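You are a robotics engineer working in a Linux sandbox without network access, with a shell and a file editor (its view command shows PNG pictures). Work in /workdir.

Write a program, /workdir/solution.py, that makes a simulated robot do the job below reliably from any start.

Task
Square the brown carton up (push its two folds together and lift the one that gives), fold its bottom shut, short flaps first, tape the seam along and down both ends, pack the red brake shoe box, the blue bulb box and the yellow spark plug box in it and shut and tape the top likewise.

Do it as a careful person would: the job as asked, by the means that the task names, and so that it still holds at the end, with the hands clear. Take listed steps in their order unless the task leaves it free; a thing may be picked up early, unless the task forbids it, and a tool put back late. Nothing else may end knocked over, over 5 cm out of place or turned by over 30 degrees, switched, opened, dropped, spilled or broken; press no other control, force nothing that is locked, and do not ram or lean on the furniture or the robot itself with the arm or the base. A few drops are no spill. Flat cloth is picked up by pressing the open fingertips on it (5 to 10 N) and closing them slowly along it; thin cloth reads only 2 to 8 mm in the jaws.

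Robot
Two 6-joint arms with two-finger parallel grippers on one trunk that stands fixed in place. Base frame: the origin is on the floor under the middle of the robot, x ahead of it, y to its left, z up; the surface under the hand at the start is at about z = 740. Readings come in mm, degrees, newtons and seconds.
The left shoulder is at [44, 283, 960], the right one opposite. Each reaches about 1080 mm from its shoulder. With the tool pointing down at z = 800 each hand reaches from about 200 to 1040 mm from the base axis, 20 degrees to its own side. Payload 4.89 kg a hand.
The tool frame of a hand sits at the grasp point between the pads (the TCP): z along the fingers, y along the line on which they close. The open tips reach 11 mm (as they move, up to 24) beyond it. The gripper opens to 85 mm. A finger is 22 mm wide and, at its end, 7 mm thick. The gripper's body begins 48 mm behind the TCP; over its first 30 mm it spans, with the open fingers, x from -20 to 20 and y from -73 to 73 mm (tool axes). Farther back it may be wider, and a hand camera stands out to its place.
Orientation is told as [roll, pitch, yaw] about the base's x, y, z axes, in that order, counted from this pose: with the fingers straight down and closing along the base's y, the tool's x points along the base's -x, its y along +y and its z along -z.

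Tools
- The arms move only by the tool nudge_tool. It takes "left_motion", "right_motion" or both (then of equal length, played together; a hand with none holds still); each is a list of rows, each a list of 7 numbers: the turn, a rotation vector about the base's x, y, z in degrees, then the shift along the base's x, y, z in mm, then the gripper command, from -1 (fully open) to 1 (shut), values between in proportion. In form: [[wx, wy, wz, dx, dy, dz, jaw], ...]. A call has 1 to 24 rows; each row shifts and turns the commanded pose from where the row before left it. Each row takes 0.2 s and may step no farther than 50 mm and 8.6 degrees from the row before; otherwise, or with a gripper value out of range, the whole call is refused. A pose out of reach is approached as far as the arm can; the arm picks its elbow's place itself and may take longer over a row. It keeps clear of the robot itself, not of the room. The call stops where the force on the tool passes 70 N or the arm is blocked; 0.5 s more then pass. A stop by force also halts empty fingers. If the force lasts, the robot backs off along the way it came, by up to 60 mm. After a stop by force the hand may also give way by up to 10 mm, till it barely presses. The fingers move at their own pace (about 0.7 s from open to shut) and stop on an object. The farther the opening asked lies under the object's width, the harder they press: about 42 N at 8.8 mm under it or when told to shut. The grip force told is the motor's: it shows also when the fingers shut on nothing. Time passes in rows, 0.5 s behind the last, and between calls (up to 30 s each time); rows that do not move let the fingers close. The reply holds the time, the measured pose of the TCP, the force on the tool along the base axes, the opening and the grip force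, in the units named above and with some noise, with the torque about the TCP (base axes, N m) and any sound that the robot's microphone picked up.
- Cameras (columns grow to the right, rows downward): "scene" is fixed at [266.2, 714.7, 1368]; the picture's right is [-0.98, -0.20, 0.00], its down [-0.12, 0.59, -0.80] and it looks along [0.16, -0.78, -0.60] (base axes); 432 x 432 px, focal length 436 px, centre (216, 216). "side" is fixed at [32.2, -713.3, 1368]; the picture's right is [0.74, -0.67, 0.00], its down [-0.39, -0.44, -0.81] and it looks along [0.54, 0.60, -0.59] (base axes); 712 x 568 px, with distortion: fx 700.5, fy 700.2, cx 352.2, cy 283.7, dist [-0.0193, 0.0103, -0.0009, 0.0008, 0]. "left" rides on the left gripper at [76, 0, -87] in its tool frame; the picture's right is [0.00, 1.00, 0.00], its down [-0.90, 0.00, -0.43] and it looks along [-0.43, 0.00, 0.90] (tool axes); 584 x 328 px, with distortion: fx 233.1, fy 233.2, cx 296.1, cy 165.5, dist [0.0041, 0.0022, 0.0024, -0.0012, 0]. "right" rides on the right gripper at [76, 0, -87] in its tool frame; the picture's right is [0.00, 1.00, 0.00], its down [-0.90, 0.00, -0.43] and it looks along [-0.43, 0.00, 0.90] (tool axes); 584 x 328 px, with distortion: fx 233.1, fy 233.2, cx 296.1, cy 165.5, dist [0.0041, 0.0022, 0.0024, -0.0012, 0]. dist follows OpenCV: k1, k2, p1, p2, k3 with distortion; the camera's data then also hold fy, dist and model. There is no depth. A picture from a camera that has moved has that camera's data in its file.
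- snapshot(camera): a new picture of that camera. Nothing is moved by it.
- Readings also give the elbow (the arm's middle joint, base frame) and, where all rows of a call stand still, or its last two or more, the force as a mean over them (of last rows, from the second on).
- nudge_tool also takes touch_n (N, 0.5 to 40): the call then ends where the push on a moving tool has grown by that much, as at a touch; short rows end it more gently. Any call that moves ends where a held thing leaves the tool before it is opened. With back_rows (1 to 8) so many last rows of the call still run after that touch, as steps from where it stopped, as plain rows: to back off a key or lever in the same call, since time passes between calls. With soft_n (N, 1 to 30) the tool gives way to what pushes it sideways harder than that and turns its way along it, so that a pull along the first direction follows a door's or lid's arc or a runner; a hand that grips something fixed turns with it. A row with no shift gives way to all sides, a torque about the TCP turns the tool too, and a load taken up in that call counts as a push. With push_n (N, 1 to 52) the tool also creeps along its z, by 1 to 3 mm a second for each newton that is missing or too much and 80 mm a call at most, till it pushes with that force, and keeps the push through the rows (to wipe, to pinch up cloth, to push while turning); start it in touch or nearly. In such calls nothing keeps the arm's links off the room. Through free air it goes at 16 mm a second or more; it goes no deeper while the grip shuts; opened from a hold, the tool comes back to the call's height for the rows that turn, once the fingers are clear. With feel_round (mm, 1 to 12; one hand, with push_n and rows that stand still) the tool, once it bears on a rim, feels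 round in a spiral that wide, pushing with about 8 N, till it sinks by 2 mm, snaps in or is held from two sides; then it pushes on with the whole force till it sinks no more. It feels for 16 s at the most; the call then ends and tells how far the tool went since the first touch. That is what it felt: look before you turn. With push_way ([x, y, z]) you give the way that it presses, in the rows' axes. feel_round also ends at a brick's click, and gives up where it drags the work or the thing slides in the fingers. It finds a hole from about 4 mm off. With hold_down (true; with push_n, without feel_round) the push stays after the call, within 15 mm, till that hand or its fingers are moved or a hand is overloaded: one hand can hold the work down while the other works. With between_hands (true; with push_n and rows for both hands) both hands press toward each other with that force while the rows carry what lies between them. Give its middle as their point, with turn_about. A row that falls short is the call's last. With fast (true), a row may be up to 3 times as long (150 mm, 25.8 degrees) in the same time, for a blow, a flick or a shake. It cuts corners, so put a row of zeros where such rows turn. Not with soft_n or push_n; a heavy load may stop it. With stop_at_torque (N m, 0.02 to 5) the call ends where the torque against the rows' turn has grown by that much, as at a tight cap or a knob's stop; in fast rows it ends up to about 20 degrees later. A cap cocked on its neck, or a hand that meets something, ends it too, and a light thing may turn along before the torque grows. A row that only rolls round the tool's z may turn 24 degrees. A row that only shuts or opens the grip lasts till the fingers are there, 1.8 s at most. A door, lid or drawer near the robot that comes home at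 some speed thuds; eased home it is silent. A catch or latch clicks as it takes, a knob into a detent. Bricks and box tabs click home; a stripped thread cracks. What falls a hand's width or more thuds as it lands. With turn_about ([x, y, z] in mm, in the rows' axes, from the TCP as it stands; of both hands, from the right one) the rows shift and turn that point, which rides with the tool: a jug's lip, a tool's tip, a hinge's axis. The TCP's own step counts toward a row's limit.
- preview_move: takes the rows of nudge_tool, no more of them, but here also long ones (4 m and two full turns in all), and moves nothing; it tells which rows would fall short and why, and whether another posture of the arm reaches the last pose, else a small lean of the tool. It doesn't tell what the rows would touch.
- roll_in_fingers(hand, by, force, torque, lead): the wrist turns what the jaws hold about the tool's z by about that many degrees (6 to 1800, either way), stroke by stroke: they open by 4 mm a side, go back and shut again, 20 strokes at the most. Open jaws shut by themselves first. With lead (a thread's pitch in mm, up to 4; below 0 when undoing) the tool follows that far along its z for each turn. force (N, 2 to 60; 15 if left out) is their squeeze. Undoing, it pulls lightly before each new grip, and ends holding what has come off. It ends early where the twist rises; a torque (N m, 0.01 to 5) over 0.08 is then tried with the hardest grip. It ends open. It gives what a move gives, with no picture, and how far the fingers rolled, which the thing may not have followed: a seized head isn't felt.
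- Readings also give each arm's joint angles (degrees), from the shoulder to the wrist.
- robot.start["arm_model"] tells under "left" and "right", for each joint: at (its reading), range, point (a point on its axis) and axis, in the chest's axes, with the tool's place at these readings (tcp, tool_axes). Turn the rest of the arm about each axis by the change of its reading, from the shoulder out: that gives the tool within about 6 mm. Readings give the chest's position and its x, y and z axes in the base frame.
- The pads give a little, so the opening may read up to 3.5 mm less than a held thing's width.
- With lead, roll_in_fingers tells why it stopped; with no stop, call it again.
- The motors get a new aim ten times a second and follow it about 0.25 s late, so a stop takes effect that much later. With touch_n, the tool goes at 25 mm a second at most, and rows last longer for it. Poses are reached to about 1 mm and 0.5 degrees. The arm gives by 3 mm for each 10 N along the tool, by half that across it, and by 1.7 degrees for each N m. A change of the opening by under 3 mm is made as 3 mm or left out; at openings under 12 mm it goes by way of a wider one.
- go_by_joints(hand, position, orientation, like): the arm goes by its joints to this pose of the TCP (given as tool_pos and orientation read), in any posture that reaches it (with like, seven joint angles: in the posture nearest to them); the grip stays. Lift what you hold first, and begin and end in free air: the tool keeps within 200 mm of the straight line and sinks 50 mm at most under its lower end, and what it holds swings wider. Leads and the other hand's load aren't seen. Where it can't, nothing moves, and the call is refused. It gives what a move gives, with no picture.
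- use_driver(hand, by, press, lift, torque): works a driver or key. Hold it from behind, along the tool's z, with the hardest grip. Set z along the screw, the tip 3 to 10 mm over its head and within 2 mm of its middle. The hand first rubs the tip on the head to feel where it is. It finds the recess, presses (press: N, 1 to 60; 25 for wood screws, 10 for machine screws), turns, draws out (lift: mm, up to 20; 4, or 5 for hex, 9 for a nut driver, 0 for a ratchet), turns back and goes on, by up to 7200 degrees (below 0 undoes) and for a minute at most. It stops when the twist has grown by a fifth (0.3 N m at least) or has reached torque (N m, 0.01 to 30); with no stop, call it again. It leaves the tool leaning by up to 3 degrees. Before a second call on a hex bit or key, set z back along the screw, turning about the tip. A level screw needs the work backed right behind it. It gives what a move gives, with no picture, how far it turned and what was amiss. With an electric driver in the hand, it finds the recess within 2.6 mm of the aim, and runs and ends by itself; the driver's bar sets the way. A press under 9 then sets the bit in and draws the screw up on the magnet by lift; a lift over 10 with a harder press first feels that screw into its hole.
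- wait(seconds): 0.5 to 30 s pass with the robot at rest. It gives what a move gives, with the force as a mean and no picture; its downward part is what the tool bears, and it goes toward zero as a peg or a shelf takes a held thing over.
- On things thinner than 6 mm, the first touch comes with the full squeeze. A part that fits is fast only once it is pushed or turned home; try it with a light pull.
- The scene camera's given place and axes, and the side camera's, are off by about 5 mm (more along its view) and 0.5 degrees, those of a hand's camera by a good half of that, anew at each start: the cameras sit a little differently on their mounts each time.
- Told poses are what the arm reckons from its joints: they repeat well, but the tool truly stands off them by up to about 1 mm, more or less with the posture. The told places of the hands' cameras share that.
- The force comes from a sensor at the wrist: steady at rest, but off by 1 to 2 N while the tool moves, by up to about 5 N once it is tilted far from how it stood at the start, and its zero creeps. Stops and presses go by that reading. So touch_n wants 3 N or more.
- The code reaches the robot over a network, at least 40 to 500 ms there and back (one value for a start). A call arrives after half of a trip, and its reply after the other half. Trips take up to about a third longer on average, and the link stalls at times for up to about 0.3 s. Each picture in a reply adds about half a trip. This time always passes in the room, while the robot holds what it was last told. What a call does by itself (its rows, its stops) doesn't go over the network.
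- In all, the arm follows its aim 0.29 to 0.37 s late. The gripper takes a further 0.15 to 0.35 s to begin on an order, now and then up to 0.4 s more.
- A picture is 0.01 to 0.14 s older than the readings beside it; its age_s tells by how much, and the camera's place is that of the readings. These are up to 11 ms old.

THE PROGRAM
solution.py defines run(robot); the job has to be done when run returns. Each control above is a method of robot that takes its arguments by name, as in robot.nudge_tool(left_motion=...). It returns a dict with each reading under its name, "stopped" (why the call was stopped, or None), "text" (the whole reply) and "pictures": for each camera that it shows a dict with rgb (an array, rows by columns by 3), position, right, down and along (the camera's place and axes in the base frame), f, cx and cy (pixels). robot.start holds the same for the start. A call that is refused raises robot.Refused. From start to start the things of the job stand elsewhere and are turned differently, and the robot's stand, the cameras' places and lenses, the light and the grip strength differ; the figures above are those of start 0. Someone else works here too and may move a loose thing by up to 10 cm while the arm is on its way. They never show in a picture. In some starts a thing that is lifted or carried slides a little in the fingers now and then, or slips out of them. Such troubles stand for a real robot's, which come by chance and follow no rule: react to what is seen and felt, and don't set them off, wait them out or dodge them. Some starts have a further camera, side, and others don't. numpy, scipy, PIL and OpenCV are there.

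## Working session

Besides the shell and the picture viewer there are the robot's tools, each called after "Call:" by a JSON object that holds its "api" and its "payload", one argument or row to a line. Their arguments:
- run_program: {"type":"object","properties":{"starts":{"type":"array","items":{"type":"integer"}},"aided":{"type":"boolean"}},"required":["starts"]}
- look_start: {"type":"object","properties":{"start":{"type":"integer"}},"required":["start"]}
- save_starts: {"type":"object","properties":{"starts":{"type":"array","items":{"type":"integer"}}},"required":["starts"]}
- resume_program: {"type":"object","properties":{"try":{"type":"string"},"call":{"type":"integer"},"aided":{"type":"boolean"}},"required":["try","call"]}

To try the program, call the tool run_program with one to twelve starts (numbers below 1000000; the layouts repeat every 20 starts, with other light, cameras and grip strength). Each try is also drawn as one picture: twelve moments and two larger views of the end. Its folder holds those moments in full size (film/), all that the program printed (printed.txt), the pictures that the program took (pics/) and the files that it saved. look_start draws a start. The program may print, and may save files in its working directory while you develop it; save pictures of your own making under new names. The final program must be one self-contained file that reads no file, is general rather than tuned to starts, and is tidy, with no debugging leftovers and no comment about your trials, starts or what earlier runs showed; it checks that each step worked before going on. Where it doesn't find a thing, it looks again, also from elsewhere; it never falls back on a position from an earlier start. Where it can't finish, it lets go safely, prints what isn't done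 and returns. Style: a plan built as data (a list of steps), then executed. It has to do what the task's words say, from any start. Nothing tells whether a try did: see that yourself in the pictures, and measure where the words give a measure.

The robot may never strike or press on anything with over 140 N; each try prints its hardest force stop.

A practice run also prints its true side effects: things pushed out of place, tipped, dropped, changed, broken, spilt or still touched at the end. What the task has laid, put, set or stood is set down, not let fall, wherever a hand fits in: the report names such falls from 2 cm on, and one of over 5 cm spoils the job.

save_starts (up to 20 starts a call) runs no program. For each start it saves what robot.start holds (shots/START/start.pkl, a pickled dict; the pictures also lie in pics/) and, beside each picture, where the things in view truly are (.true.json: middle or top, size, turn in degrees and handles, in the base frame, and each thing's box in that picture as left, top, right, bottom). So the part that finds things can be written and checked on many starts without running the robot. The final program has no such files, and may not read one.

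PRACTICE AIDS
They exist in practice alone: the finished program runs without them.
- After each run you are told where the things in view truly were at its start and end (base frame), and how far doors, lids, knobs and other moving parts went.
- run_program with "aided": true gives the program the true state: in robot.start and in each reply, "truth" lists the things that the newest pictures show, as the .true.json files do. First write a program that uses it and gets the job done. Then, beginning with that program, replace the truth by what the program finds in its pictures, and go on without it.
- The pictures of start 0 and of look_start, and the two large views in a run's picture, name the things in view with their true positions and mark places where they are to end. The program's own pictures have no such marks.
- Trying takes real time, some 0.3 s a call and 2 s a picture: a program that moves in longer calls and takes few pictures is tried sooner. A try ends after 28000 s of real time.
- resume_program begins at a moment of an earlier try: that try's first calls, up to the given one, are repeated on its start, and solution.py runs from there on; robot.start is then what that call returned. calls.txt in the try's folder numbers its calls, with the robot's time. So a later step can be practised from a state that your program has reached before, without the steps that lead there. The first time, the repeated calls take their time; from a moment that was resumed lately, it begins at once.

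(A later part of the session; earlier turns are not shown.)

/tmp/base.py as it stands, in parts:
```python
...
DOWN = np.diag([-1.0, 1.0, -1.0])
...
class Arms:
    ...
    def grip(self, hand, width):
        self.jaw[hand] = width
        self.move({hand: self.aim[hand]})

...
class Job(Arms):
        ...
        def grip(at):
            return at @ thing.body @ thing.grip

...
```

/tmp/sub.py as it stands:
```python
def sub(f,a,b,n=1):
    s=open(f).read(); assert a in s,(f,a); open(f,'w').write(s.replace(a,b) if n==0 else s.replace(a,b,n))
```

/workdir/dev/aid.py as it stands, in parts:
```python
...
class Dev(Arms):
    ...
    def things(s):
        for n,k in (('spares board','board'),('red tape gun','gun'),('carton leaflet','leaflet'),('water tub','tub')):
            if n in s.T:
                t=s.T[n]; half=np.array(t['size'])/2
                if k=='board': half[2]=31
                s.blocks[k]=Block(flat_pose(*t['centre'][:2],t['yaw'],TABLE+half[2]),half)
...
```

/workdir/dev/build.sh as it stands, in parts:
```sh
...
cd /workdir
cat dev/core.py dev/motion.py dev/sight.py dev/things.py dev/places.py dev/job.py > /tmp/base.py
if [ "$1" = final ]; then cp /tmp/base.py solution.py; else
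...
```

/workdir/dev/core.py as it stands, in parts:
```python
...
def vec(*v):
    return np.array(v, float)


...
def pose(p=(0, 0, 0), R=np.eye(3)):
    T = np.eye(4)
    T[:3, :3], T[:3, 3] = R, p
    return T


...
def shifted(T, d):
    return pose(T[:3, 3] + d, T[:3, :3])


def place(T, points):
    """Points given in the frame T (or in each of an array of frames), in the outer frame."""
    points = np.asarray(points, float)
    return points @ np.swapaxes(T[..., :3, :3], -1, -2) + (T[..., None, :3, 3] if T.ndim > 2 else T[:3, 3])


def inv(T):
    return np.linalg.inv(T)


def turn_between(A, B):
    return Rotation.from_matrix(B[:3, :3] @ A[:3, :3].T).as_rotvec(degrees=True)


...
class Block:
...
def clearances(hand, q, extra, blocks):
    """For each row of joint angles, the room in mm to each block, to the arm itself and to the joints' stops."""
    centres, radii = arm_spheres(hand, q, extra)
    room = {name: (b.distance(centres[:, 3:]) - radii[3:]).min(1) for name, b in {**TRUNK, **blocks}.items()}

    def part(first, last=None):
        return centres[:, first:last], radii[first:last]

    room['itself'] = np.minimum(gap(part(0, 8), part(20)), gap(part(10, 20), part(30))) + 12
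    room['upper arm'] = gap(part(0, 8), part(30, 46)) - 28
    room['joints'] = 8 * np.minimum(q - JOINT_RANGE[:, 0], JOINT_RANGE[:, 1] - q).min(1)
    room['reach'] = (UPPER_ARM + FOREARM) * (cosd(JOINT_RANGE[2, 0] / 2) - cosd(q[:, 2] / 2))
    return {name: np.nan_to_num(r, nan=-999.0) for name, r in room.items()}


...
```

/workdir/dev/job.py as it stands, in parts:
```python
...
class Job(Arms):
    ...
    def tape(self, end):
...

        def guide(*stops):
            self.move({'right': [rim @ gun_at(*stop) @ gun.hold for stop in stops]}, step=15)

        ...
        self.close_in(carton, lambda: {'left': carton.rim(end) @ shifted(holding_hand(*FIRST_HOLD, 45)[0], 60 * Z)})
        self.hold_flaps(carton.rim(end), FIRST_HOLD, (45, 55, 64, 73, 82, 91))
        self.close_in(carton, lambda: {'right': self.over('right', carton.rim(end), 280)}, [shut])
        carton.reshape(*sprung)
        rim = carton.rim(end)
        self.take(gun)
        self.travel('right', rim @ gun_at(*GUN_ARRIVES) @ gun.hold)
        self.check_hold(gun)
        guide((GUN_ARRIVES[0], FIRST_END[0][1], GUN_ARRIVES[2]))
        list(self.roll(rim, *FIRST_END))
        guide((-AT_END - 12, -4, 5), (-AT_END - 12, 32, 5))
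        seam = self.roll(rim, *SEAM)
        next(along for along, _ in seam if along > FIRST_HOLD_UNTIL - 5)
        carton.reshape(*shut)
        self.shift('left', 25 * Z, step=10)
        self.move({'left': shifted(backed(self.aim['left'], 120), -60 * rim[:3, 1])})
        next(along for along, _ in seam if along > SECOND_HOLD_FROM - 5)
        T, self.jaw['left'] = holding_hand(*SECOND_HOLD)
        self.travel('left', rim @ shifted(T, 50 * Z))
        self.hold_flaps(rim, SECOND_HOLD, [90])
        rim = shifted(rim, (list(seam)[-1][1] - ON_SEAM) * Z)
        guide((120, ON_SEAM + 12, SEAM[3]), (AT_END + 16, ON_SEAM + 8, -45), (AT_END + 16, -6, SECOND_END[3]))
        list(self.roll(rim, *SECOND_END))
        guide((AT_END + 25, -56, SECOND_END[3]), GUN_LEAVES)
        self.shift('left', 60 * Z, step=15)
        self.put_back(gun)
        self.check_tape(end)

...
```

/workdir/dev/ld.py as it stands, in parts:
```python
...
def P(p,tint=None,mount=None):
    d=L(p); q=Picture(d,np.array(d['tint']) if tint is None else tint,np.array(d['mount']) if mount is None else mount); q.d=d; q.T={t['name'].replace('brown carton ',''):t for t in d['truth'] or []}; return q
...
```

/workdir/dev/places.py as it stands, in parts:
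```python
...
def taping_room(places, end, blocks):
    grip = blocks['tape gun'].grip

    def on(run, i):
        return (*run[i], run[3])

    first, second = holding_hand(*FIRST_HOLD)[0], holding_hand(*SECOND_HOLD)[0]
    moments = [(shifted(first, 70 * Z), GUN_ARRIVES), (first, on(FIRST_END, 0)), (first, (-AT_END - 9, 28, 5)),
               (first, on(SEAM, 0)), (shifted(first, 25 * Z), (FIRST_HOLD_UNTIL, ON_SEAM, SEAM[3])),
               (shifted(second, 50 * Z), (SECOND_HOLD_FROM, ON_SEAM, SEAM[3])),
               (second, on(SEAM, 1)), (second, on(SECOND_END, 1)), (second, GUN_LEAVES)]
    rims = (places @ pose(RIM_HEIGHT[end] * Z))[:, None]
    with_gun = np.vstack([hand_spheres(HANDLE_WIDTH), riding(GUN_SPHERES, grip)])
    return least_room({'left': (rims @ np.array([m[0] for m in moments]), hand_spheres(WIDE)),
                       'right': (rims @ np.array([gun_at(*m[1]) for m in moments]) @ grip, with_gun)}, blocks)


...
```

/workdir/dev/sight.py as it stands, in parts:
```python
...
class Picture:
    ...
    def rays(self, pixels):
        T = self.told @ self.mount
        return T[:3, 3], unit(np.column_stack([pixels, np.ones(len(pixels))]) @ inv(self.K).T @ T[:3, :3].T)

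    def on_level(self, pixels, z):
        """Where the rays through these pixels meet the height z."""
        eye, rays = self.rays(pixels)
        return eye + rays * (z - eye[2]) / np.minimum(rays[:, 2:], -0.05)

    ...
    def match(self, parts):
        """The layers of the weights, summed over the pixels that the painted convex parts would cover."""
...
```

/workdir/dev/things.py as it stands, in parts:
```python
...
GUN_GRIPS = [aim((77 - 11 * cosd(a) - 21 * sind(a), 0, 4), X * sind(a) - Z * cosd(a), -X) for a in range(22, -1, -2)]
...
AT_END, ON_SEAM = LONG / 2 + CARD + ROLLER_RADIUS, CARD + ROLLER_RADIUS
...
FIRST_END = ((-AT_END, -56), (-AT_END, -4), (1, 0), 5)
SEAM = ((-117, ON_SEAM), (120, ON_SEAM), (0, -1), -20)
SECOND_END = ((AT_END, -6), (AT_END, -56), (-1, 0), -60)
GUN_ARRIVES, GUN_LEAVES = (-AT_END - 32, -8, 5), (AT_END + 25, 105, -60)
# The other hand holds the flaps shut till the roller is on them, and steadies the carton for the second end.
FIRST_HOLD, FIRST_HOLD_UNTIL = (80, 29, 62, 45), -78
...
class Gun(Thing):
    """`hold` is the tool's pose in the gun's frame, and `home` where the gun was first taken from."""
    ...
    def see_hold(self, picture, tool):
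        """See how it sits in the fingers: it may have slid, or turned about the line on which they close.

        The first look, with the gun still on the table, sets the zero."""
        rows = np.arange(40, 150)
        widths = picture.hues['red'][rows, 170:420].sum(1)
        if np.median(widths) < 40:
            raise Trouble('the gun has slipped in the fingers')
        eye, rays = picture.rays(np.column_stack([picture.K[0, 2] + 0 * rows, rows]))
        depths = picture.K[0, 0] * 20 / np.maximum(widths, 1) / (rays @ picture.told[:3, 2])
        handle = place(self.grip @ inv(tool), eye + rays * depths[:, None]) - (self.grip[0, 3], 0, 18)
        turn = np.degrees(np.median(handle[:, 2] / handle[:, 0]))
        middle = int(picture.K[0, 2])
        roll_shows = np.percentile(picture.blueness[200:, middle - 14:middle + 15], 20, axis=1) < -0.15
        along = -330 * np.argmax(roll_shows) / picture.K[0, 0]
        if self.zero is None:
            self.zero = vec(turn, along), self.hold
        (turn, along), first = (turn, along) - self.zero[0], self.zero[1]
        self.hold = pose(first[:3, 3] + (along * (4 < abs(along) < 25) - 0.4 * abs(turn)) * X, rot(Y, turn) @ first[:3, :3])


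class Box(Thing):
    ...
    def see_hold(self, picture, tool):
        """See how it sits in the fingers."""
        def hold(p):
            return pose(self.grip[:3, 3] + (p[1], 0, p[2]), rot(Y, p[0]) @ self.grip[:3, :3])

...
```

```bash
cd /workdir; python3 - <<'E'
exec(open('/tmp/sub.py').read())
sub('dev/core.py',"part(30, 46)) - 28","part(30, 46)) - 22")
sub('dev/things.py',"GUN_ARRIVES, GUN_LEAVES = (-AT_END - 32, -8, 5), (AT_END + 25, 105, -60)","GUN_ARRIVES, GUN_LEAVES = (-AT_END - 30, -8, -2), (AT_END + 25, 105, -35)")
sub('dev/places.py',"""    moments = [(shifted(first, 70 * Z), GUN_ARRIVES), (first, on(FIRST_END, 0)), (first, (-AT_END - 9, 28, 5)),
               (first, on(SEAM, 0)), (shifted(first, 25 * Z), (FIRST_HOLD_UNTIL, ON_SEAM, SEAM[3])),
""","""    moments = [(first, GUN_ARRIVES), (first, (-AT_END - 16, -56, FIRST_END[3])), (first, ROUND_FIRST_EDGE[-1]),
               (first, on(SEAM, 0)), (shifted(first, 25 * Z), (FIRST_HOLD_UNTIL, ON_SEAM, SEAM[3])),
""")
sub('dev/places.py',"(second, on(SEAM, 1)), (second, on(SECOND_END, 1)), (second, GUN_LEAVES)]","(second, on(SEAM, 1)), *[(second, stop) for stop in (ROUND_SECOND_EDGE[-1], *GUN_LEAVES)]]")
sub('dev/things.py',"GUN_ARRIVES, GUN_LEAVES = (-AT_END - 30, -8, -2), (AT_END + 25, 105, -35)","""# Its stops in free air, as along, up and lean.
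GUN_ARRIVES = (-AT_END - 30, -8, -2)
ROUND_FIRST_EDGE = [(-AT_END - 12, -4, 5), (-AT_END - 12, 32, 5)]
ROUND_SECOND_EDGE = [(120, ON_SEAM + 12, -20), (AT_END + 16, ON_SEAM + 8, -45), (AT_END + 16, -6, -60)]
GUN_LEAVES = [(AT_END + 14, -56, -60), (AT_END + 16, 10, -50), (AT_END + 20, 110, -35)]""")
sub('dev/job.py',"        guide((GUN_ARRIVES[0], FIRST_END[0][1], GUN_ARRIVES[2]))\n","")
sub('dev/job.py',"guide((-AT_END - 12, -4, 5), (-AT_END - 12, 32, 5))","guide(ROUND_FIRST_EDGE)")
sub('dev/job.py',"guide((120, ON_SEAM + 12, SEAM[3]), (AT_END + 16, ON_SEAM + 8, -45), (AT_END + 16, -6, SECOND_END[3]))","guide(ROUND_SECOND_EDGE)")
sub('dev/job.py',"guide((AT_END + 25, -56, SECOND_END[3]), GUN_LEAVES)","guide(GUN_LEAVES)")
sub('dev/job.py',"def guide(*stops):","def guide(stops):")
E
dev/build.sh final; export OMP_NUM_THREADS=1; python3 /tmp/d2.py 2 > /tmp/o1.txt & python3 /tmp/d2.py 7 17 > /tmp/o2.txt; wait; cat /tmp/o1.txt /tmp/o2.txt
```

```text
[250, 215, 450, 215, 215, 245, 215, 250, 245, 215, 215, 215, 245, 215, 250, 245, 245, 215, 250, 245]
2 22 450 [583. -87.] -161 4 [6, 9, 4, 9, 65]
      [(9, 'r.reach', 2), (24, 'r.upper arm', 8), (27, 'arms', 4), (58, 'r.itself', 8)]
      [(4, 'r.upper arm', 8), (27, 'arms', 4), (38, 'r.itself', 8), (39, 'r.table', 1)]
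2 16 450 [578. -96.] -161 7 [13, 9, 7, 8, 68]
      [(9, 'r.reach', 2), (25, 'r.upper arm', 8), (27, 'arms', 4), (51, 'r.joints', 3)]
      [(7, 'r.upper arm', 8), (27, 'arms', 4), (38, 'r.joints', 3), (39, 'r.table', 1)]
2 10 450 [567. -94.] -161 9 [10, 9, 12, 18, 64]
      [(9, 'r.reach', 2), (25, 'r.upper arm', 8), (27, 'arms', 4), (41, 'r.joints', 3)]
      [(12, 'r.upper arm', 8), (25, 'r.joints', 3), (27, 'arms', 4), (39, 'r.table', 1)]
[250, 215, 450, 215, 215, 245, 215, 250, 245, 215, 215, 215, 245, 215, 250, 245, 245, 215, 250, 245]
7 22 250 [ 393. -159.] -115 27 [45, 27, 27, 33, 66]
      [(27, 'arms', 4), (52, 'r.itself', 7), (58, 'r.upper arm', 8), (63, 'r.reach', 2)]
      [(27, 'arms', 4), (39, 'r.table', 1), (46, 'r.itself', 7), (49, 'r.upper arm', 7)]
7 16 250 [375. -87.] -112 27 [42, 27, 27, 33, 65]
      [(27, 'arms', 4), (35, 'r.reach', 2), (53, 'r.upper arm', 8), (64, 'r.itself', 7)]
      [(27, 'arms', 4), (33, 'r.ground', 1), (39, 'r.table', 1), (44, 'r.upper arm', 7)]
7 10 250 [ 406. -220.] -125 27 [45, 27, 27, 33, 80]
      [(27, 'arms', 4), (33, 'r.itself', 7), (45, 'r.upper arm', 9), (75, 'l.head', 4)]
      [(27, 'arms', 4), (30, 'r.itself', 7), (32, 'r.upper arm', 9), (39, 'r.table', 1)]
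17 22 215 [ 391. -165.] -118 27 [45, 27, 27, 33, 66]
      [(27, 'arms', 4), (36, 'r.itself', 7), (37, 'r.shelf', 2), (42, 'r.upper arm', 8)]
      [(27, 'arms', 4), (28, 'r.itself', 7), (30, 'r.upper arm', 7), (39, 'r.table', 1)]
17 16 215 [ 395. -230.] -122 27 [45, 27, 27, 31, 76]
      [(27, 'arms', 4), (34, 'r.itself', 7), (47, 'r.shelf', 2), (55, 'r.upper arm', 9)]
      [(27, 'arms', 4), (30, 'r.itself', 7), (39, 'r.table', 1), (41, 'r.upper arm', 9)]
17 10 215 [ 395. -194.] -119 27 [45, 27, 27, 33, 73]
      [(27, 'arms', 4), (45, 'r.itself', 7), (55, 'r.upper arm', 7), (61, 'r.shelf', 2)]
      [(27, 'arms', 4), (39, 'r.table', 1), (45, 'r.itself', 7), (45, 'r.upper arm', 9)]
```

```bash
cd /workdir; python3 - <<'E'
exec(open('/tmp/sub.py').read())
sub('dev/things.py',"(-AT_END - 12, 32, 5)]","(-AT_END - 12, 32, -4)]")
sub('dev/things.py',"GUN_LEAVES = [(AT_END + 14, -56, -60),","GUN_LEAVES = [(AT_END + 10, -48, -56),")
sub('dev/places.py',"""(first, ROUND_FIRST_EDGE[-1]),
""","""(first, ROUND_FIRST_EDGE[0]),
""")
sub('dev/places.py',"(first, on(SEAM, 0)), (shifted","(first, ROUND_FIRST_EDGE[1]), (shifted")
sub('dev/places.py',"(ROUND_SECOND_EDGE[-1], *GUN_LEAVES)","(ROUND_SECOND_EDGE[-1], on(SECOND_END, 1), *GUN_LEAVES)")
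sub('dev/things.py',"""        along = -330 * np.argmax(roll_shows) / picture.K[0, 0]
""","""        near, far = place(to_gun, picture.on_ray((middle, 200 + np.argmax(roll_shows)), vec(0, 100)))
        along = -(near + (far - near) * (16 - near[2]) / (far - near)[2])[0]
""")
sub('dev/things.py',"""        eye, rays = picture.rays(np.column_stack([picture.K[0, 2] + 0 * rows, rows]))
        depths = picture.K[0, 0] * 20 / np.maximum(widths, 1) / (rays @ picture.told[:3, 2])
        handle = place(self.grip @ inv(tool), eye + rays * depths[:, None]) - (self.grip[0, 3], 0, 18)
        turn = np.degrees(np.median(handle[:, 2] / handle[:, 0]))
        middle = int(picture.K[0, 2])
""","""        middle, to_gun = int(picture.K[0, 2]), self.grip @ inv(tool)
        handle = [picture.on_ray((middle, row), picture.K[0, 0] * 20 / max(width, 1)) for row, width in zip(rows, widths)]
        handle = place(to_gun, handle) - (self.grip[0, 3], 0, 18)
        turn = np.degrees(np.median(handle[:, 2] / handle[:, 0]))
""")
sub('dev/sight.py',"""    def on_level(self, pixels, z):""","""    def on_ray(self, pixel, depth):
        return place(self.told @ self.mount, np.multiply.outer(depth, inv(self.K) @ vec(*pixel, 1)))

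    def on_level(self, pixels, z):""")
E
dev/build.sh final; export OMP_NUM_THREADS=1; python3 /tmp/d2.py 2 > /tmp/o1.txt & 
cat > /tmp/g.py <<'E'
exec(open('dev/ld.py').read()); import re
for r in ('047_start42','046_start24'):
  for line in open('runs/%s/log.txt'%r):
    m=re.match(r'\[(\d+) \d+s\] gun in hand (\[.*?\]) .*true (.*) w',line)
    if m and int(m.group(1))<460:
        p=P('runs/%s/c%03dr'%(r,int(m.group(1)))); rd=p.d['read']; T=pose(rd['right_tool_pos'],Rotation.from_euler('xyz',rd['right_orientation'],degrees=True).as_matrix()@DOWN)
        if T[2,3]<790 and abs(eval(m.group(2))[0])<1e-3 and eval(m.group(2))[1]==0: g=Gun(); g.grip=g.hold=GUN_GRIPS[0]
        g.see_hold(p,T); print(m.group(1),m.group(2),np.round([turn_between(g.grip,g.hold)[1],g.hold[0,3]-g.grip[0,3]],1),np.round(g.zero[0],1),m.group(3))
E
python3 /tmp/g.py; wait; cat /tmp/o1.txt
```

```text
123 [0.0, 0.0] [0. 0.] [  1.4 -76.5] [0.1, -0.9, -0.0]
125 [-1.1, -0.4] [-1.1 -0.4] [  1.4 -76.5] [-1.0, -1.8, -0.7]
127 [-1.8, -0.7] [-1.8 -0.7] [  1.4 -76.5] [-1.8, -1.6, -0.3]
188 [-3.1, -1.2] [-3.1 -1.2] [  1.4 -76.5] [-3.6, -3.0, -0.4]
214 [-0.0, -0.0] [0. 0.] [  2.2 -74.3] [0.3, -1.5, 0.7]
216 [-3.5, -1.4] [-3.5 -1.4] [  2.2 -74.3] [-3.2, -1.9, 0.8]
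218 [-3.8, -1.5] [-3.8 -1.5] [  2.2 -74.3] [-3.3, -2.5, 0.4]
279 [-5.3, -2.1] [-5.3 -2.1] [  2.2 -74.3] [-4.8, -3.6, 0.3]
304 [0.0, 0.0] [0. 0.] [  0.8 -79. ] [0.0, -1.7, -0.7]
306 [-0.4, -0.1] [-0.4 -0.2] [  0.8 -79. ] [-1.1, -1.8, -0.7]
309 [-6.3, -6.8] [-6.3 -2.5] [  0.8 -79. ] [-5.8, -5.3, -1.4]
370 [-7.8, -3.1] [-7.9 -3.1] [  0.8 -79. ] [-7.6, -6.7, -1.9]
395 [0.0, -0.0] [0. 0.] [  1.7 -75.1] [0.2, -0.8, 0.3]
397 [0.5, -0.2] [ 0.5 -0.2] [  1.7 -75.1] [0.3, -1.4, 0.2]
400 [-0.6, -0.3] [-0.6 -0.3] [  1.7 -75.1] [-0.3, -1.3, 0.7]
455 [-3.5, -5.7] [-3.5 -7.1] [  1.7 -75.1] [-2.5, -4.6, -0.8]
119 [0.0, 0.0] [0. 0.] [  3.8 -69.8] [-0.0, -2.6, 0.4]
121 [0.1, 0.0] [ 0.1 -0.1] [  3.8 -69.8] [-0.2, -2.5, 0.7]
125 [-0.8, 0.0] [-0.8 -0.3] [  3.8 -69.8] [0.2, -2.3, 0.1]
181 [-1.5, 0.0] [-1.5 -0.6] [  3.8 -69.8] [-0.9, -3.3, -0.0]
361 [0.0, 0.0] [0. 0.] [  4.2 -66.7] [-0.0, -1.3, 1.0]
363 [0.2, 0.0] [ 0.2 -0.1] [  4.2 -66.7] [-0.1, -1.6, 1.5]
367 [-0.9, 0.0] [-0.9 -0.4] [  4.2 -66.7] [0.2, -1.2, 0.7]
424 [-2.0, 0.0] [-2.  -0.8] [  4.2 -66.7] [-2.2, -3.1, 1.0]
[250, 215, 450, 215, 215, 245, 215, 250, 245, 215, 215, 215, 245, 215, 250, 245, 245, 215, 250, 245]
2 22 450 [578. -96.] -157 10 [11, 10, 10, 18, 64]
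      [(10, 'r.reach', 2), (27, 'arms', 4), (41, 'r.upper arm', 8), (63, 'r.itself', 7)]
      [(10, 'r.upper arm', 7), (27, 'arms', 4), (39, 'r.table', 1), (44, 'r.itself', 7)]
2 16 450 [578. -96.] -160 11 [13, 17, 14, 11, 67]
      [(17, 'r.reach', 2), (27, 'arms', 4), (43, 'r.upper arm', 8), (62, 'r.itself', 7)]
      [(14, 'r.upper arm', 7), (27, 'arms', 4), (39, 'r.table', 1), (48, 'r.itself', 7)]
2 10 450 [ 569. -100.] -160 14 [14, 15, 15, 16, 66]
      [(15, 'r.reach', 2), (27, 'arms', 4), (44, 'r.upper arm', 7), (48, 'r.itself', 7)]
      [(15, 'r.upper arm', 7), (27, 'arms', 4), (35, 'r.joints', 0), (39, 'r.table', 1)]
```

```bash
cd /workdir; ls dev; wc -l dev/core.py dev/motion.py dev/sight.py dev/things.py dev/places.py dev/job.py solution.py; cat dev/build.sh; ls runs | tail -8
```

```text
aid.py
aid2.py
bak1
build.sh
core.py
crop.py
dry.py
e_over.py
e_tape.py
geo.py
job.py
layouts.pkl
ld.py
lib.py
lib0.py
mk.sh
mont.py
motion.py
paths.py
places.py
seen.pkl
sight.py
stats.py
t_box.py
t_cal.py
t_carton.py
t_map.py
t_place.py
t_see.py
t_sur.py
t_things.py
tab.py
things.py
truth.pkl
worlds.pkl
x1.py
x2.py
x3.py
   231 dev/core.py
   193 dev/motion.py
   210 dev/sight.py
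   405 dev/things.py
   166 dev/places.py
   475 dev/job.py
  1680 solution.py
  3360 total
#!/bin/bash
# usage: build.sh final | build.sh [statefile] < body
cd /workdir
cat dev/core.py dev/motion.py dev/sight.py dev/things.py dev/places.py dev/job.py > /tmp/base.py
if [ "$1" = final ]; then cp /tmp/base.py solution.py; else
{ cat /tmp/base.py dev/aid2.py; if [ -n "$1" ]; then echo "STATE='$(cat $1)'"; echo "resume at call $(cut -d' ' -f1 $1)" >&2; else echo "STATE=None"; fi; cat; } > solution.py; fi
python3 -m py_compile solution.py && python3 -m pyflakes solution.py 2>/dev/null | head
044_start14
045_start14
046_start20
046_start22
046_start24
047_start37
047_start42
048_start2
```

```bash
cd /workdir; cat dev/core.py dev/motion.py
```

```text
import itertools

import cv2
import numpy as np
from scipy import ndimage, optimize
from scipy.spatial.transform import Rotation

X, Y, Z = np.eye(3)
HANDS = ('left', 'right')
OTHER = {'left': 'right', 'right': 'left'}
TABLE = 740.0


# ---------------------------------------------------------------- geometry

def vec(*v):
    return np.array(v, float)


def unit(v):
    v = np.asarray(v, float)
    return v / np.linalg.norm(v, axis=-1, keepdims=True)


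def sind(a):
    return np.sin(np.radians(a))


def cosd(a):
    return np.cos(np.radians(a))


def wrap(a, mid=0.0, period=360.0):
    return (a - mid + period / 2) % period - period / 2 + mid


def heading(a):
    return vec(cosd(a), sind(a), 0)


def cross(a, b):
    return a[..., [1, 2, 0]] * b[..., [2, 0, 1]] - a[..., [2, 0, 1]] * b[..., [1, 2, 0]]


def rot(axis, degrees):
    x, y, z = unit(axis)
    K = np.array([[0, -z, y], [z, 0, -x], [-y, x, 0]])
    return np.eye(3) + sind(degrees) * K + (1 - cosd(degrees)) * K @ K


def pose(p=(0, 0, 0), R=np.eye(3)):
    T = np.eye(4)
    T[:3, :3], T[:3, 3] = R, p
    return T


def flat_pose(x, y, yaw, z=TABLE):
    """A level pose, or an array of them."""
    T = np.tile(np.eye(4), np.shape(yaw) + (1, 1))
    T[..., 0, 0] = T[..., 1, 1] = cosd(yaw)
    T[..., 1, 0], T[..., 0, 1] = sind(yaw), -sind(yaw)
    T[..., 0, 3], T[..., 1, 3], T[..., 2, 3] = x, y, z
    return T


def aim(p, z, x):
    """The pose at p with its z along z and its x as near as can be to x."""
    z = unit(z)
    x = unit(x - z * (x @ z))
    return pose(p, np.column_stack([x, cross(z, x), z]))


def shifted(T, d):
    return pose(T[:3, 3] + d, T[:3, :3])


def place(T, points):
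    """Points given in the frame T (or in each of an array of frames), in the outer frame."""
    points = np.asarray(points, float)
    return points @ np.swapaxes(T[..., :3, :3], -1, -2) + (T[..., None, :3, 3] if T.ndim > 2 else T[:3, 3])


def inv(T):
    return np.linalg.inv(T)


def turn_between(A, B):
    return Rotation.from_matrix(B[:3, :3] @ A[:3, :3].T).as_rotvec(degrees=True)


def blend(A, B, t):
    R = Rotation.from_rotvec(turn_between(A, B) * t, degrees=True).as_matrix()
    return pose(A[:3, 3] + (B[:3, 3] - A[:3, 3]) * t, R @ A[:3, :3])


def apart(A, B):
    """Distance in mm and angle in degrees between two poses."""
    return np.linalg.norm(A[:3, 3] - B[:3, 3]), np.linalg.norm(turn_between(A, B))


def yaw_of(T):
    return np.degrees(np.arctan2(T[..., 1, 0], T[..., 0, 0]))


def slide(A, B, t):
    """The level pose a fraction t of the way from A to B, which may be arrays of poses."""
    x, y = np.moveaxis((A + t * (B - A))[..., :2, 3], -1, 0)
    return flat_pose(x, y, yaw_of(A) + t * wrap(yaw_of(B) - yaw_of(A)))


# ---------------------------------------------------------------- the arms

SHOULDER = vec(60, -420, 960)
UPPER_ARM, FOREARM, SIDE_STEP, WRIST, HAND = 425.0, 392.0, 134.0, 100.0, 242.0
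JOINT_RANGE = np.array([[-160, 160], [-88, 105], [14, 161], [-60, 266], [16, 150], [-170, 170]], float)
MIRROR = np.diag([1.0, -1.0, 1.0, 1.0])


def joints_for(hand, T):
    """Joint angles (elbow up) for an array of tool poses; nan where out of reach."""
    T = MIRROR @ T @ MIRROR if hand == 'left' else np.asarray(T)
    x, z = T[..., :3, 0], T[..., :3, 2]
    w = T[..., :3, 3] - HAND * z - SHOULDER
    with np.errstate(invalid='ignore', divide='ignore'):
        q1 = np.arctan2(w[..., 1], w[..., 0]) - np.arcsin(SIDE_STEP / np.hypot(w[..., 0], w[..., 1]))
        out = np.stack([np.cos(q1), np.sin(q1), 0 * q1], -1)
        side = cross(Z, out)
        q5 = np.arccos((z * side).sum(-1))
        d = unit(cross(z, side))
        far, high = ((w - WRIST * d) * out).sum(-1), (w - WRIST * d)[..., 2]
        q3 = np.arccos((far ** 2 + high ** 2 - UPPER_ARM ** 2 - FOREARM ** 2) / (2 * UPPER_ARM * FOREARM))
        q2 = np.arctan2(far, high) - np.arctan2(FOREARM * np.sin(q3), UPPER_ARM + FOREARM * np.cos(q3))
        q4 = q2 + q3 + np.arctan2(d[..., 2], (d * out).sum(-1))
        q6 = np.arctan2((cross(x, d) * z).sum(-1), -(d * x).sum(-1))
    return wrap(np.degrees(np.stack([q1, q2, q3, q4, q5, q6], -1)), JOINT_RANGE.mean(1))


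def skeleton(hand, q):
    """The tool poses and the link spheres (centres, radii) for an array of joint angles."""
    q1, q2, q3, q4, q5, q6 = np.radians(q).T[:, :, None]
    out = np.cos(q1) * X + np.sin(q1) * Y
    side = cross(Z, out)
    elbow = SHOULDER + UPPER_ARM * (np.sin(q2) * out + np.cos(q2) * Z)
    wrist = elbow + FOREARM * (np.sin(q2 + q3) * out + np.cos(q2 + q3) * Z)
    d = np.cos(q2 + q3 - q4) * out - np.sin(q2 + q3 - q4) * Z
    z = np.cos(q5) * side + np.sin(q5) * cross(side, d)
    x = -np.cos(q6) * d - np.sin(q6) * cross(z, d)
    knee = wrist + SIDE_STEP * side
    hub = knee + WRIST * d
    T = np.tile(np.eye(4), (len(q), 1, 1))
    T[:, :3] = np.stack([x, cross(z, x), z, hub + HAND * z], -1)
    foot = SHOULDER + 0 * out
    links = [(foot - 100 * Z, foot + 20 * Z, 66, 2), (foot + 138 * side, elbow + 138 * side, 62, 7),
             (elbow + 175 * side + (foot - elbow) / 28, elbow, 72, 1),
             (elbow + 70 * side, elbow + 20 * side, 60, 2), (elbow + 7 * side, wrist + 7 * side, 46, 8),
             (wrist - 8 * side, knee, 43, 4), (knee - 18 * d, hub, 43, 3), (hub - 16 * z, hub + 135 * z, 43, 5)]
    centres = np.stack([a + (b - a) * t for a, b, _, n in links for t in np.linspace(0, 1, n)], 1)
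    radii = np.concatenate([[r] * n for _, _, r, n in links])
    if hand == 'left':
        return MIRROR @ T @ MIRROR, centres * vec(1, -1, 1), radii
    return T, centres, radii


def tip_length(width):
    """How far the fingertips reach beyond the TCP at an opening."""
    return np.sqrt(56.8 ** 2 - (width / 2 - 5.44) ** 2) - 32.2


def hand_spheres(width):
    """Rows of x, y, z, radius in the tool frame: palm, camera, cable box, knuckles and fingers."""
    tip = tip_length(width)
    side = [(24, -82, 22), (45 + width / 9, -74, 20), (width / 2 + 17, tip - 52, 18),
            (width / 2 + 5, tip - 28, 11), (width / 2 + 4, tip - 9, 9)]
    return np.array([(0, 0, -68, 22), (86, 0, -98, 20), (54, 0, -114, 15), (-42, 0, -101, 25)]
                    + [(0, s * y, z, r) for y, z, r in side for s in (-1, 1)], float)


class Block:
    """A box-shaped obstacle: the pose of its middle and its half sizes."""

    def __init__(self, T, half):
        self.T, self.half = T, np.asarray(half, float)

    def distance(self, points):
        d = np.abs((points - self.T[:3, 3]) @ self.T[:3, :3]) - self.half
        return np.linalg.norm(np.maximum(d, 0), axis=-1) + np.minimum(d.max(-1), 0)


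TRUNK = {'plate': Block(pose((25, 0, 700)), (140, 572, 97)),
         'mast': Block(pose((-87, 0, 1150)), (32, 32, 360)),
         'head': Block(pose((-40, 0, 1520)), (60, 125, 60))}


def arm_spheres(hand, q, extra):
    """Link spheres followed by the spheres `extra`, which ride on the tool."""
    T, centres, radii = skeleton(hand, q)
    return np.concatenate([centres, place(T, extra[:, :3])], 1), np.concatenate([radii, extra[:, 3]])


def gap(a, b):
    """The least gap between two sets of spheres, for each moment."""
    squares = (a[0] ** 2).sum(-1)[:, :, None] + (b[0] ** 2).sum(-1)[:, None] - 2 * a[0] @ b[0].transpose(0, 2, 1)
    return (np.sqrt(np.abs(squares)) - a[1][:, None] - b[1]).min((1, 2))


def clearances(hand, q, extra, blocks):
    """For each row of joint angles, the room in mm to each block, to the arm itself and to the joints' stops."""
    centres, radii = arm_spheres(hand, q, extra)
    room = {name: (b.distance(centres[:, 3:]) - radii[3:]).min(1) for name, b in {**TRUNK, **blocks}.items()}

    def part(first, last=None):
        return centres[:, first:last], radii[first:last]

    room['itself'] = np.minimum(gap(part(0, 8), part(20)), gap(part(10, 20), part(30))) + 12
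    room['upper arm'] = gap(part(0, 8), part(30, 46)) - 22
    room['joints'] = 8 * np.minimum(q - JOINT_RANGE[:, 0], JOINT_RANGE[:, 1] - q).min(1)
    room['reach'] = (UPPER_ARM + FOREARM) * (cosd(JOINT_RANGE[2, 0] / 2) - cosd(q[:, 2] / 2))
    return {name: np.nan_to_num(r, nan=-999.0) for name, r in room.items()}


def least_room(tasks, blocks):
    """`tasks` gives for one hand or both an array of poses [choice, moment] and the spheres that ride on the
    tool. Returns the least clearance of each choice; the joints have to get from each moment to the next."""
    rooms, bodies = [], []
    for hand, (poses, extra) in tasks.items():
        q = np.unwrap(joints_for(hand, poses), period=360, axis=-2).reshape(-1, 6)
        rooms += clearances(hand, q, extra, blocks).values()
        bodies.append(arm_spheres(hand, q, extra))
    if len(bodies) == 2:
        rooms.append(np.nan_to_num(gap(*bodies), nan=-999.0))
    return np.min(rooms, 0).reshape(poses.shape[:-2]).min(-1)


# ---------------------------------------------------------------- moving

class Trouble(Exception):
    """A step did not work out."""


JOINT_SWEEP = vec(1.6, 1.6, 1.2, 0.8, 0.8, 0.5)
DOWN = np.diag([-1.0, 1.0, -1.0])
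SHUT, WIDE, FINGER = 0.0, 85.0, 22.0
NO_LOAD = np.zeros((0, 4))
REST = {'left': pose((400, 330, 1150), DOWN), 'right': pose((400, -520, 1150), DOWN)}


class Arms:
    """The two arms: their commanded poses, their readings, and moves that keep clear of the known things."""

    def __init__(self, robot):
        self.robot, self.read = robot, dict(robot.start)
        self.aim = {h: self.pose(h) for h in HANDS}
        self.jaw = {h: SHUT if self.read[h + '_finger_force'] > 10 else min(self.width(h), WIDE) for h in HANDS}
        self.load = {h: NO_LOAD for h in HANDS}
        self.blocks = {'table': Block(pose((700, 0, TABLE - 100)), (540, 1200, 100))}
        self.random = np.random.default_rng(0)
        self.sounds = ''

    def note(self, reply):
        self.read.update(reply)
        self.sounds += str(reply.get('heard') or '')

    def pose(self, hand):
        R = Rotation.from_euler('xyz', self.read[hand + '_orientation'], degrees=True).as_matrix()
        return pose(self.read[hand + '_tool_pos'], R @ DOWN)

    def force(self, hand):
        return np.array(self.read[hand + '_wrist_force'], float)

    def torque(self, hand):
        return np.array(self.read[hand + '_wrist_torque'], float)

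    def width(self, hand):
        return self.read[hand + '_grip_width']

    def wait(self, seconds=0.5):
        self.note(self.robot.wait(seconds=seconds))

    def run(self, paths, step=45.0, turn=8.0, **options):
        """Play the hands' lists of poses together. False if the robot stopped early."""
        paths = {h: [p] if np.ndim(p) == 2 else list(p) for h, p in paths.items()}
        at, moments = {h: self.aim[h] for h in paths}, []
        for goals in zip(*paths.values()):
            goals = dict(zip(paths, goals))
            n = int(max(np.ceil(np.max(np.divide(apart(at[h], goals[h]), (step, turn))) - 1e-6) for h in paths))
            n = max(n, 1)
            moments += [{h: blend(at[h], goals[h], (i + 1) / n) for h in paths} for i in range(n)]
            at = goals
        while moments:
            rows = {h: [] for h in paths}
            for moment in moments[:24]:
                for h, T in moment.items():
                    row = [*turn_between(self.aim[h], T), *(T - self.aim[h])[:3, 3], 1 - 2 * self.jaw[h] / WIDE]
                    rows[h].append([float(x) for x in row])
                    self.aim[h] = T
            self.note(self.robot.nudge_tool(**{h + '_motion': r for h, r in rows.items()}, **options))
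            if 'out of reach' in self.read['text']:
                self.read['stopped'] = self.read['stopped'] or 'a pose was out of reach'
            stopped = self.read['stopped']
            if not stopped:
                moments = moments[24:]
                continue
            self.aim = {h: self.pose(h) for h in HANDS}
            if 'held thing' not in stopped or any(len(self.load[h]) for h in paths):
                return False
            # Empty fingers have merely parted from what they were pushing: go on from here.
            done = np.argmin([sum(sum(apart(self.aim[h], m[h])) for h in paths) for m in moments[:24]])
            return self.run({h: [m[h] for m in moments[done:]] for h in paths}, step, turn, **options)
        return True

    def move(self, paths, **options):
        if not self.run(paths, **options):
            raise Trouble('a move was stopped: ' + self.read['stopped'])

    def shift(self, hand, d, **options):
        self.move({hand: shifted(self.aim[hand], d)}, **options)

    def touch(self, hand, goal, newtons=4.0, step=4.0):
        """Go toward a pose till something is felt. Returns the distance that was left to go."""
        self.run({hand: goal}, step=step, touch_n=newtons)
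        return apart(self.aim[hand], goal)[0]

    def hold_down(self, hand, newtons):
        """Press straight down, and keep pressing till the hand is moved again."""
        self.move({hand: [self.aim[hand]] * 8}, push_n=newtons, push_way=[0, 0, -1], hold_down=True)
        self.aim[hand] = self.pose(hand)

    def grip(self, hand, width):
        self.jaw[hand] = width
        self.move({hand: self.aim[hand]})

    def spheres(self, hand):
        return np.vstack([hand_spheres(min(max(self.jaw[hand], self.width(hand)), WIDE)), self.load[hand]])

    def between_arms(self, hand, q):
        """The gap between one arm at these joint angles and the other where it is."""
        other = OTHER[hand]
        still = arm_spheres(other, joints_for(other, self.aim[other][None]), self.spheres(other))
        return np.nan_to_num(gap(arm_spheres(hand, q, self.spheres(hand)), still), nan=999.0)

    def room(self, hand, q):
        return np.array([*clearances(hand, q, self.spheres(hand), self.blocks).values(), self.between_arms(hand, q)])

    def easiest(self, hand, choices):
        """The index of the list of poses with room enough whose first is the least way off."""
        choices = np.array(choices)
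        room = least_room({hand: (choices, self.spheres(hand))}, self.blocks)
        way = np.abs(joints_for(hand, choices[:, 0]) - joints_for(hand, self.aim[hand][None])) @ JOINT_SWEEP
        if room.max() < 0:
            raise Trouble('the %s hand cannot get there' % hand)
        return int(np.nanargmax(10 * np.minimum(room, 40) - way))

    def go(self, goals):
        """Take the hands to their poses one after the other; an arm that is in the way goes to rest first."""
        def free(hand):
            return self.between_arms(hand, joints_for(hand, goals[hand][None]))[0]

        for hand in sorted(goals, key=free, reverse=True):
            if free(hand) < 12:
                self.travel(OTHER[hand], REST[OTHER[hand]])
            self.travel(hand, goals[hand])

    def travel(self, hand, goal, margin=30.0):
        """Take a hand to a pose along a way that keeps clear of everything known."""
        ends = joints_for(hand, np.array([self.aim[hand], goal]))
        if not (np.abs(ends[1] - JOINT_RANGE.mean(1)) <= np.ptp(JOINT_RANGE, axis=1) / 2).all():
            raise Trouble('a pose is out of reach of the %s hand' % hand)
        at_ends = self.room(hand, ends) - 4

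        def line(a, b, fine):
            return np.linspace(a, b, int(np.abs((b - a) * JOINT_SWEEP).max() / fine) + 2)

        def free(a, b):
            q = line(a, b, 3.0)
            away = np.abs(q[:, None] - ends).max(-1).T
            need = np.minimum(margin, (at_ends[:, :, None] + 0.8 * away).min(1))
            return (self.room(hand, q) >= need).all()

        way = self.find_way(hand, ends, free)
        for a, b in zip(way, way[1:]):
            self.move({hand: self.thin(skeleton(hand, line(a, b, 1.0))[0]) + [goal] * 2 * (b is way[-1])})
        # Rows are steps from a commanded pose, so what the arm stands off in free air is taken out here.
        if np.max(np.divide(apart(self.pose(hand), goal), (1.0, 0.4))) > 1:
            self.aim[hand] = self.pose(hand)
            self.move({hand: [goal] * 2})

    def find_way(self, hand, ends, free):
        """Corners of a free way in joint space: straight, over the top, or by two growing trees."""
        start, goal = ends
        lifted = [joints_for(hand, np.array([shifted(T, up * Z) for T in skeleton(hand, ends)[0]]))
                  for up in (70, 150, 250)]
        ways = [[start, goal]] + [[start, *q[part], goal] for q in lifted if not np.isnan(q).any()
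                                  for part in ([0], [1], [0, 1])]
        for way in ways:
            if all(free(a, b) for a, b in zip(way, way[1:])):
                return way
        trees = [[[start]], [[goal]]]
        for i in range(1500):
            grown, other = trees[i % 2], trees[1 - i % 2]
            target = start + (goal - start) * self.random.random() + self.random.normal(0, 20 + i / 40, 6)
            branch = min(grown, key=lambda b: np.linalg.norm(b[-1] - target))
            tip = branch[-1] + (target - branch[-1]) * min(1, 25 / np.linalg.norm(target - branch[-1]))
            if not free(branch[-1], tip):
                continue
            grown.append(branch + [tip])
            nearest = min(other, key=lambda b: np.linalg.norm(b[-1] - tip))
            if free(nearest[-1], tip):
                way = (grown[-1] + nearest[::-1])[::-1 if i % 2 else 1]
                short = [0]
                while short[-1] < len(way) - 1:
                    k = short[-1]
                    short.append(next(j for j in range(len(way) - 1, k, -1) if j == k + 1 or free(way[k], way[j])))
                return [way[k] for k in short]
        raise Trouble('no free way for the %s hand' % hand)

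    @staticmethod
    def thin(poses):
        """As few of these closely spaced poses as one row each allows."""
        kept = [poses[0]]
        for T, following in zip(poses[1:], poses[2:]):
            distance, angle = apart(kept[-1], following)
            if distance > 44 or angle > 7.9:
                kept.append(T)
        return kept[1:] + [poses[-1]]
```

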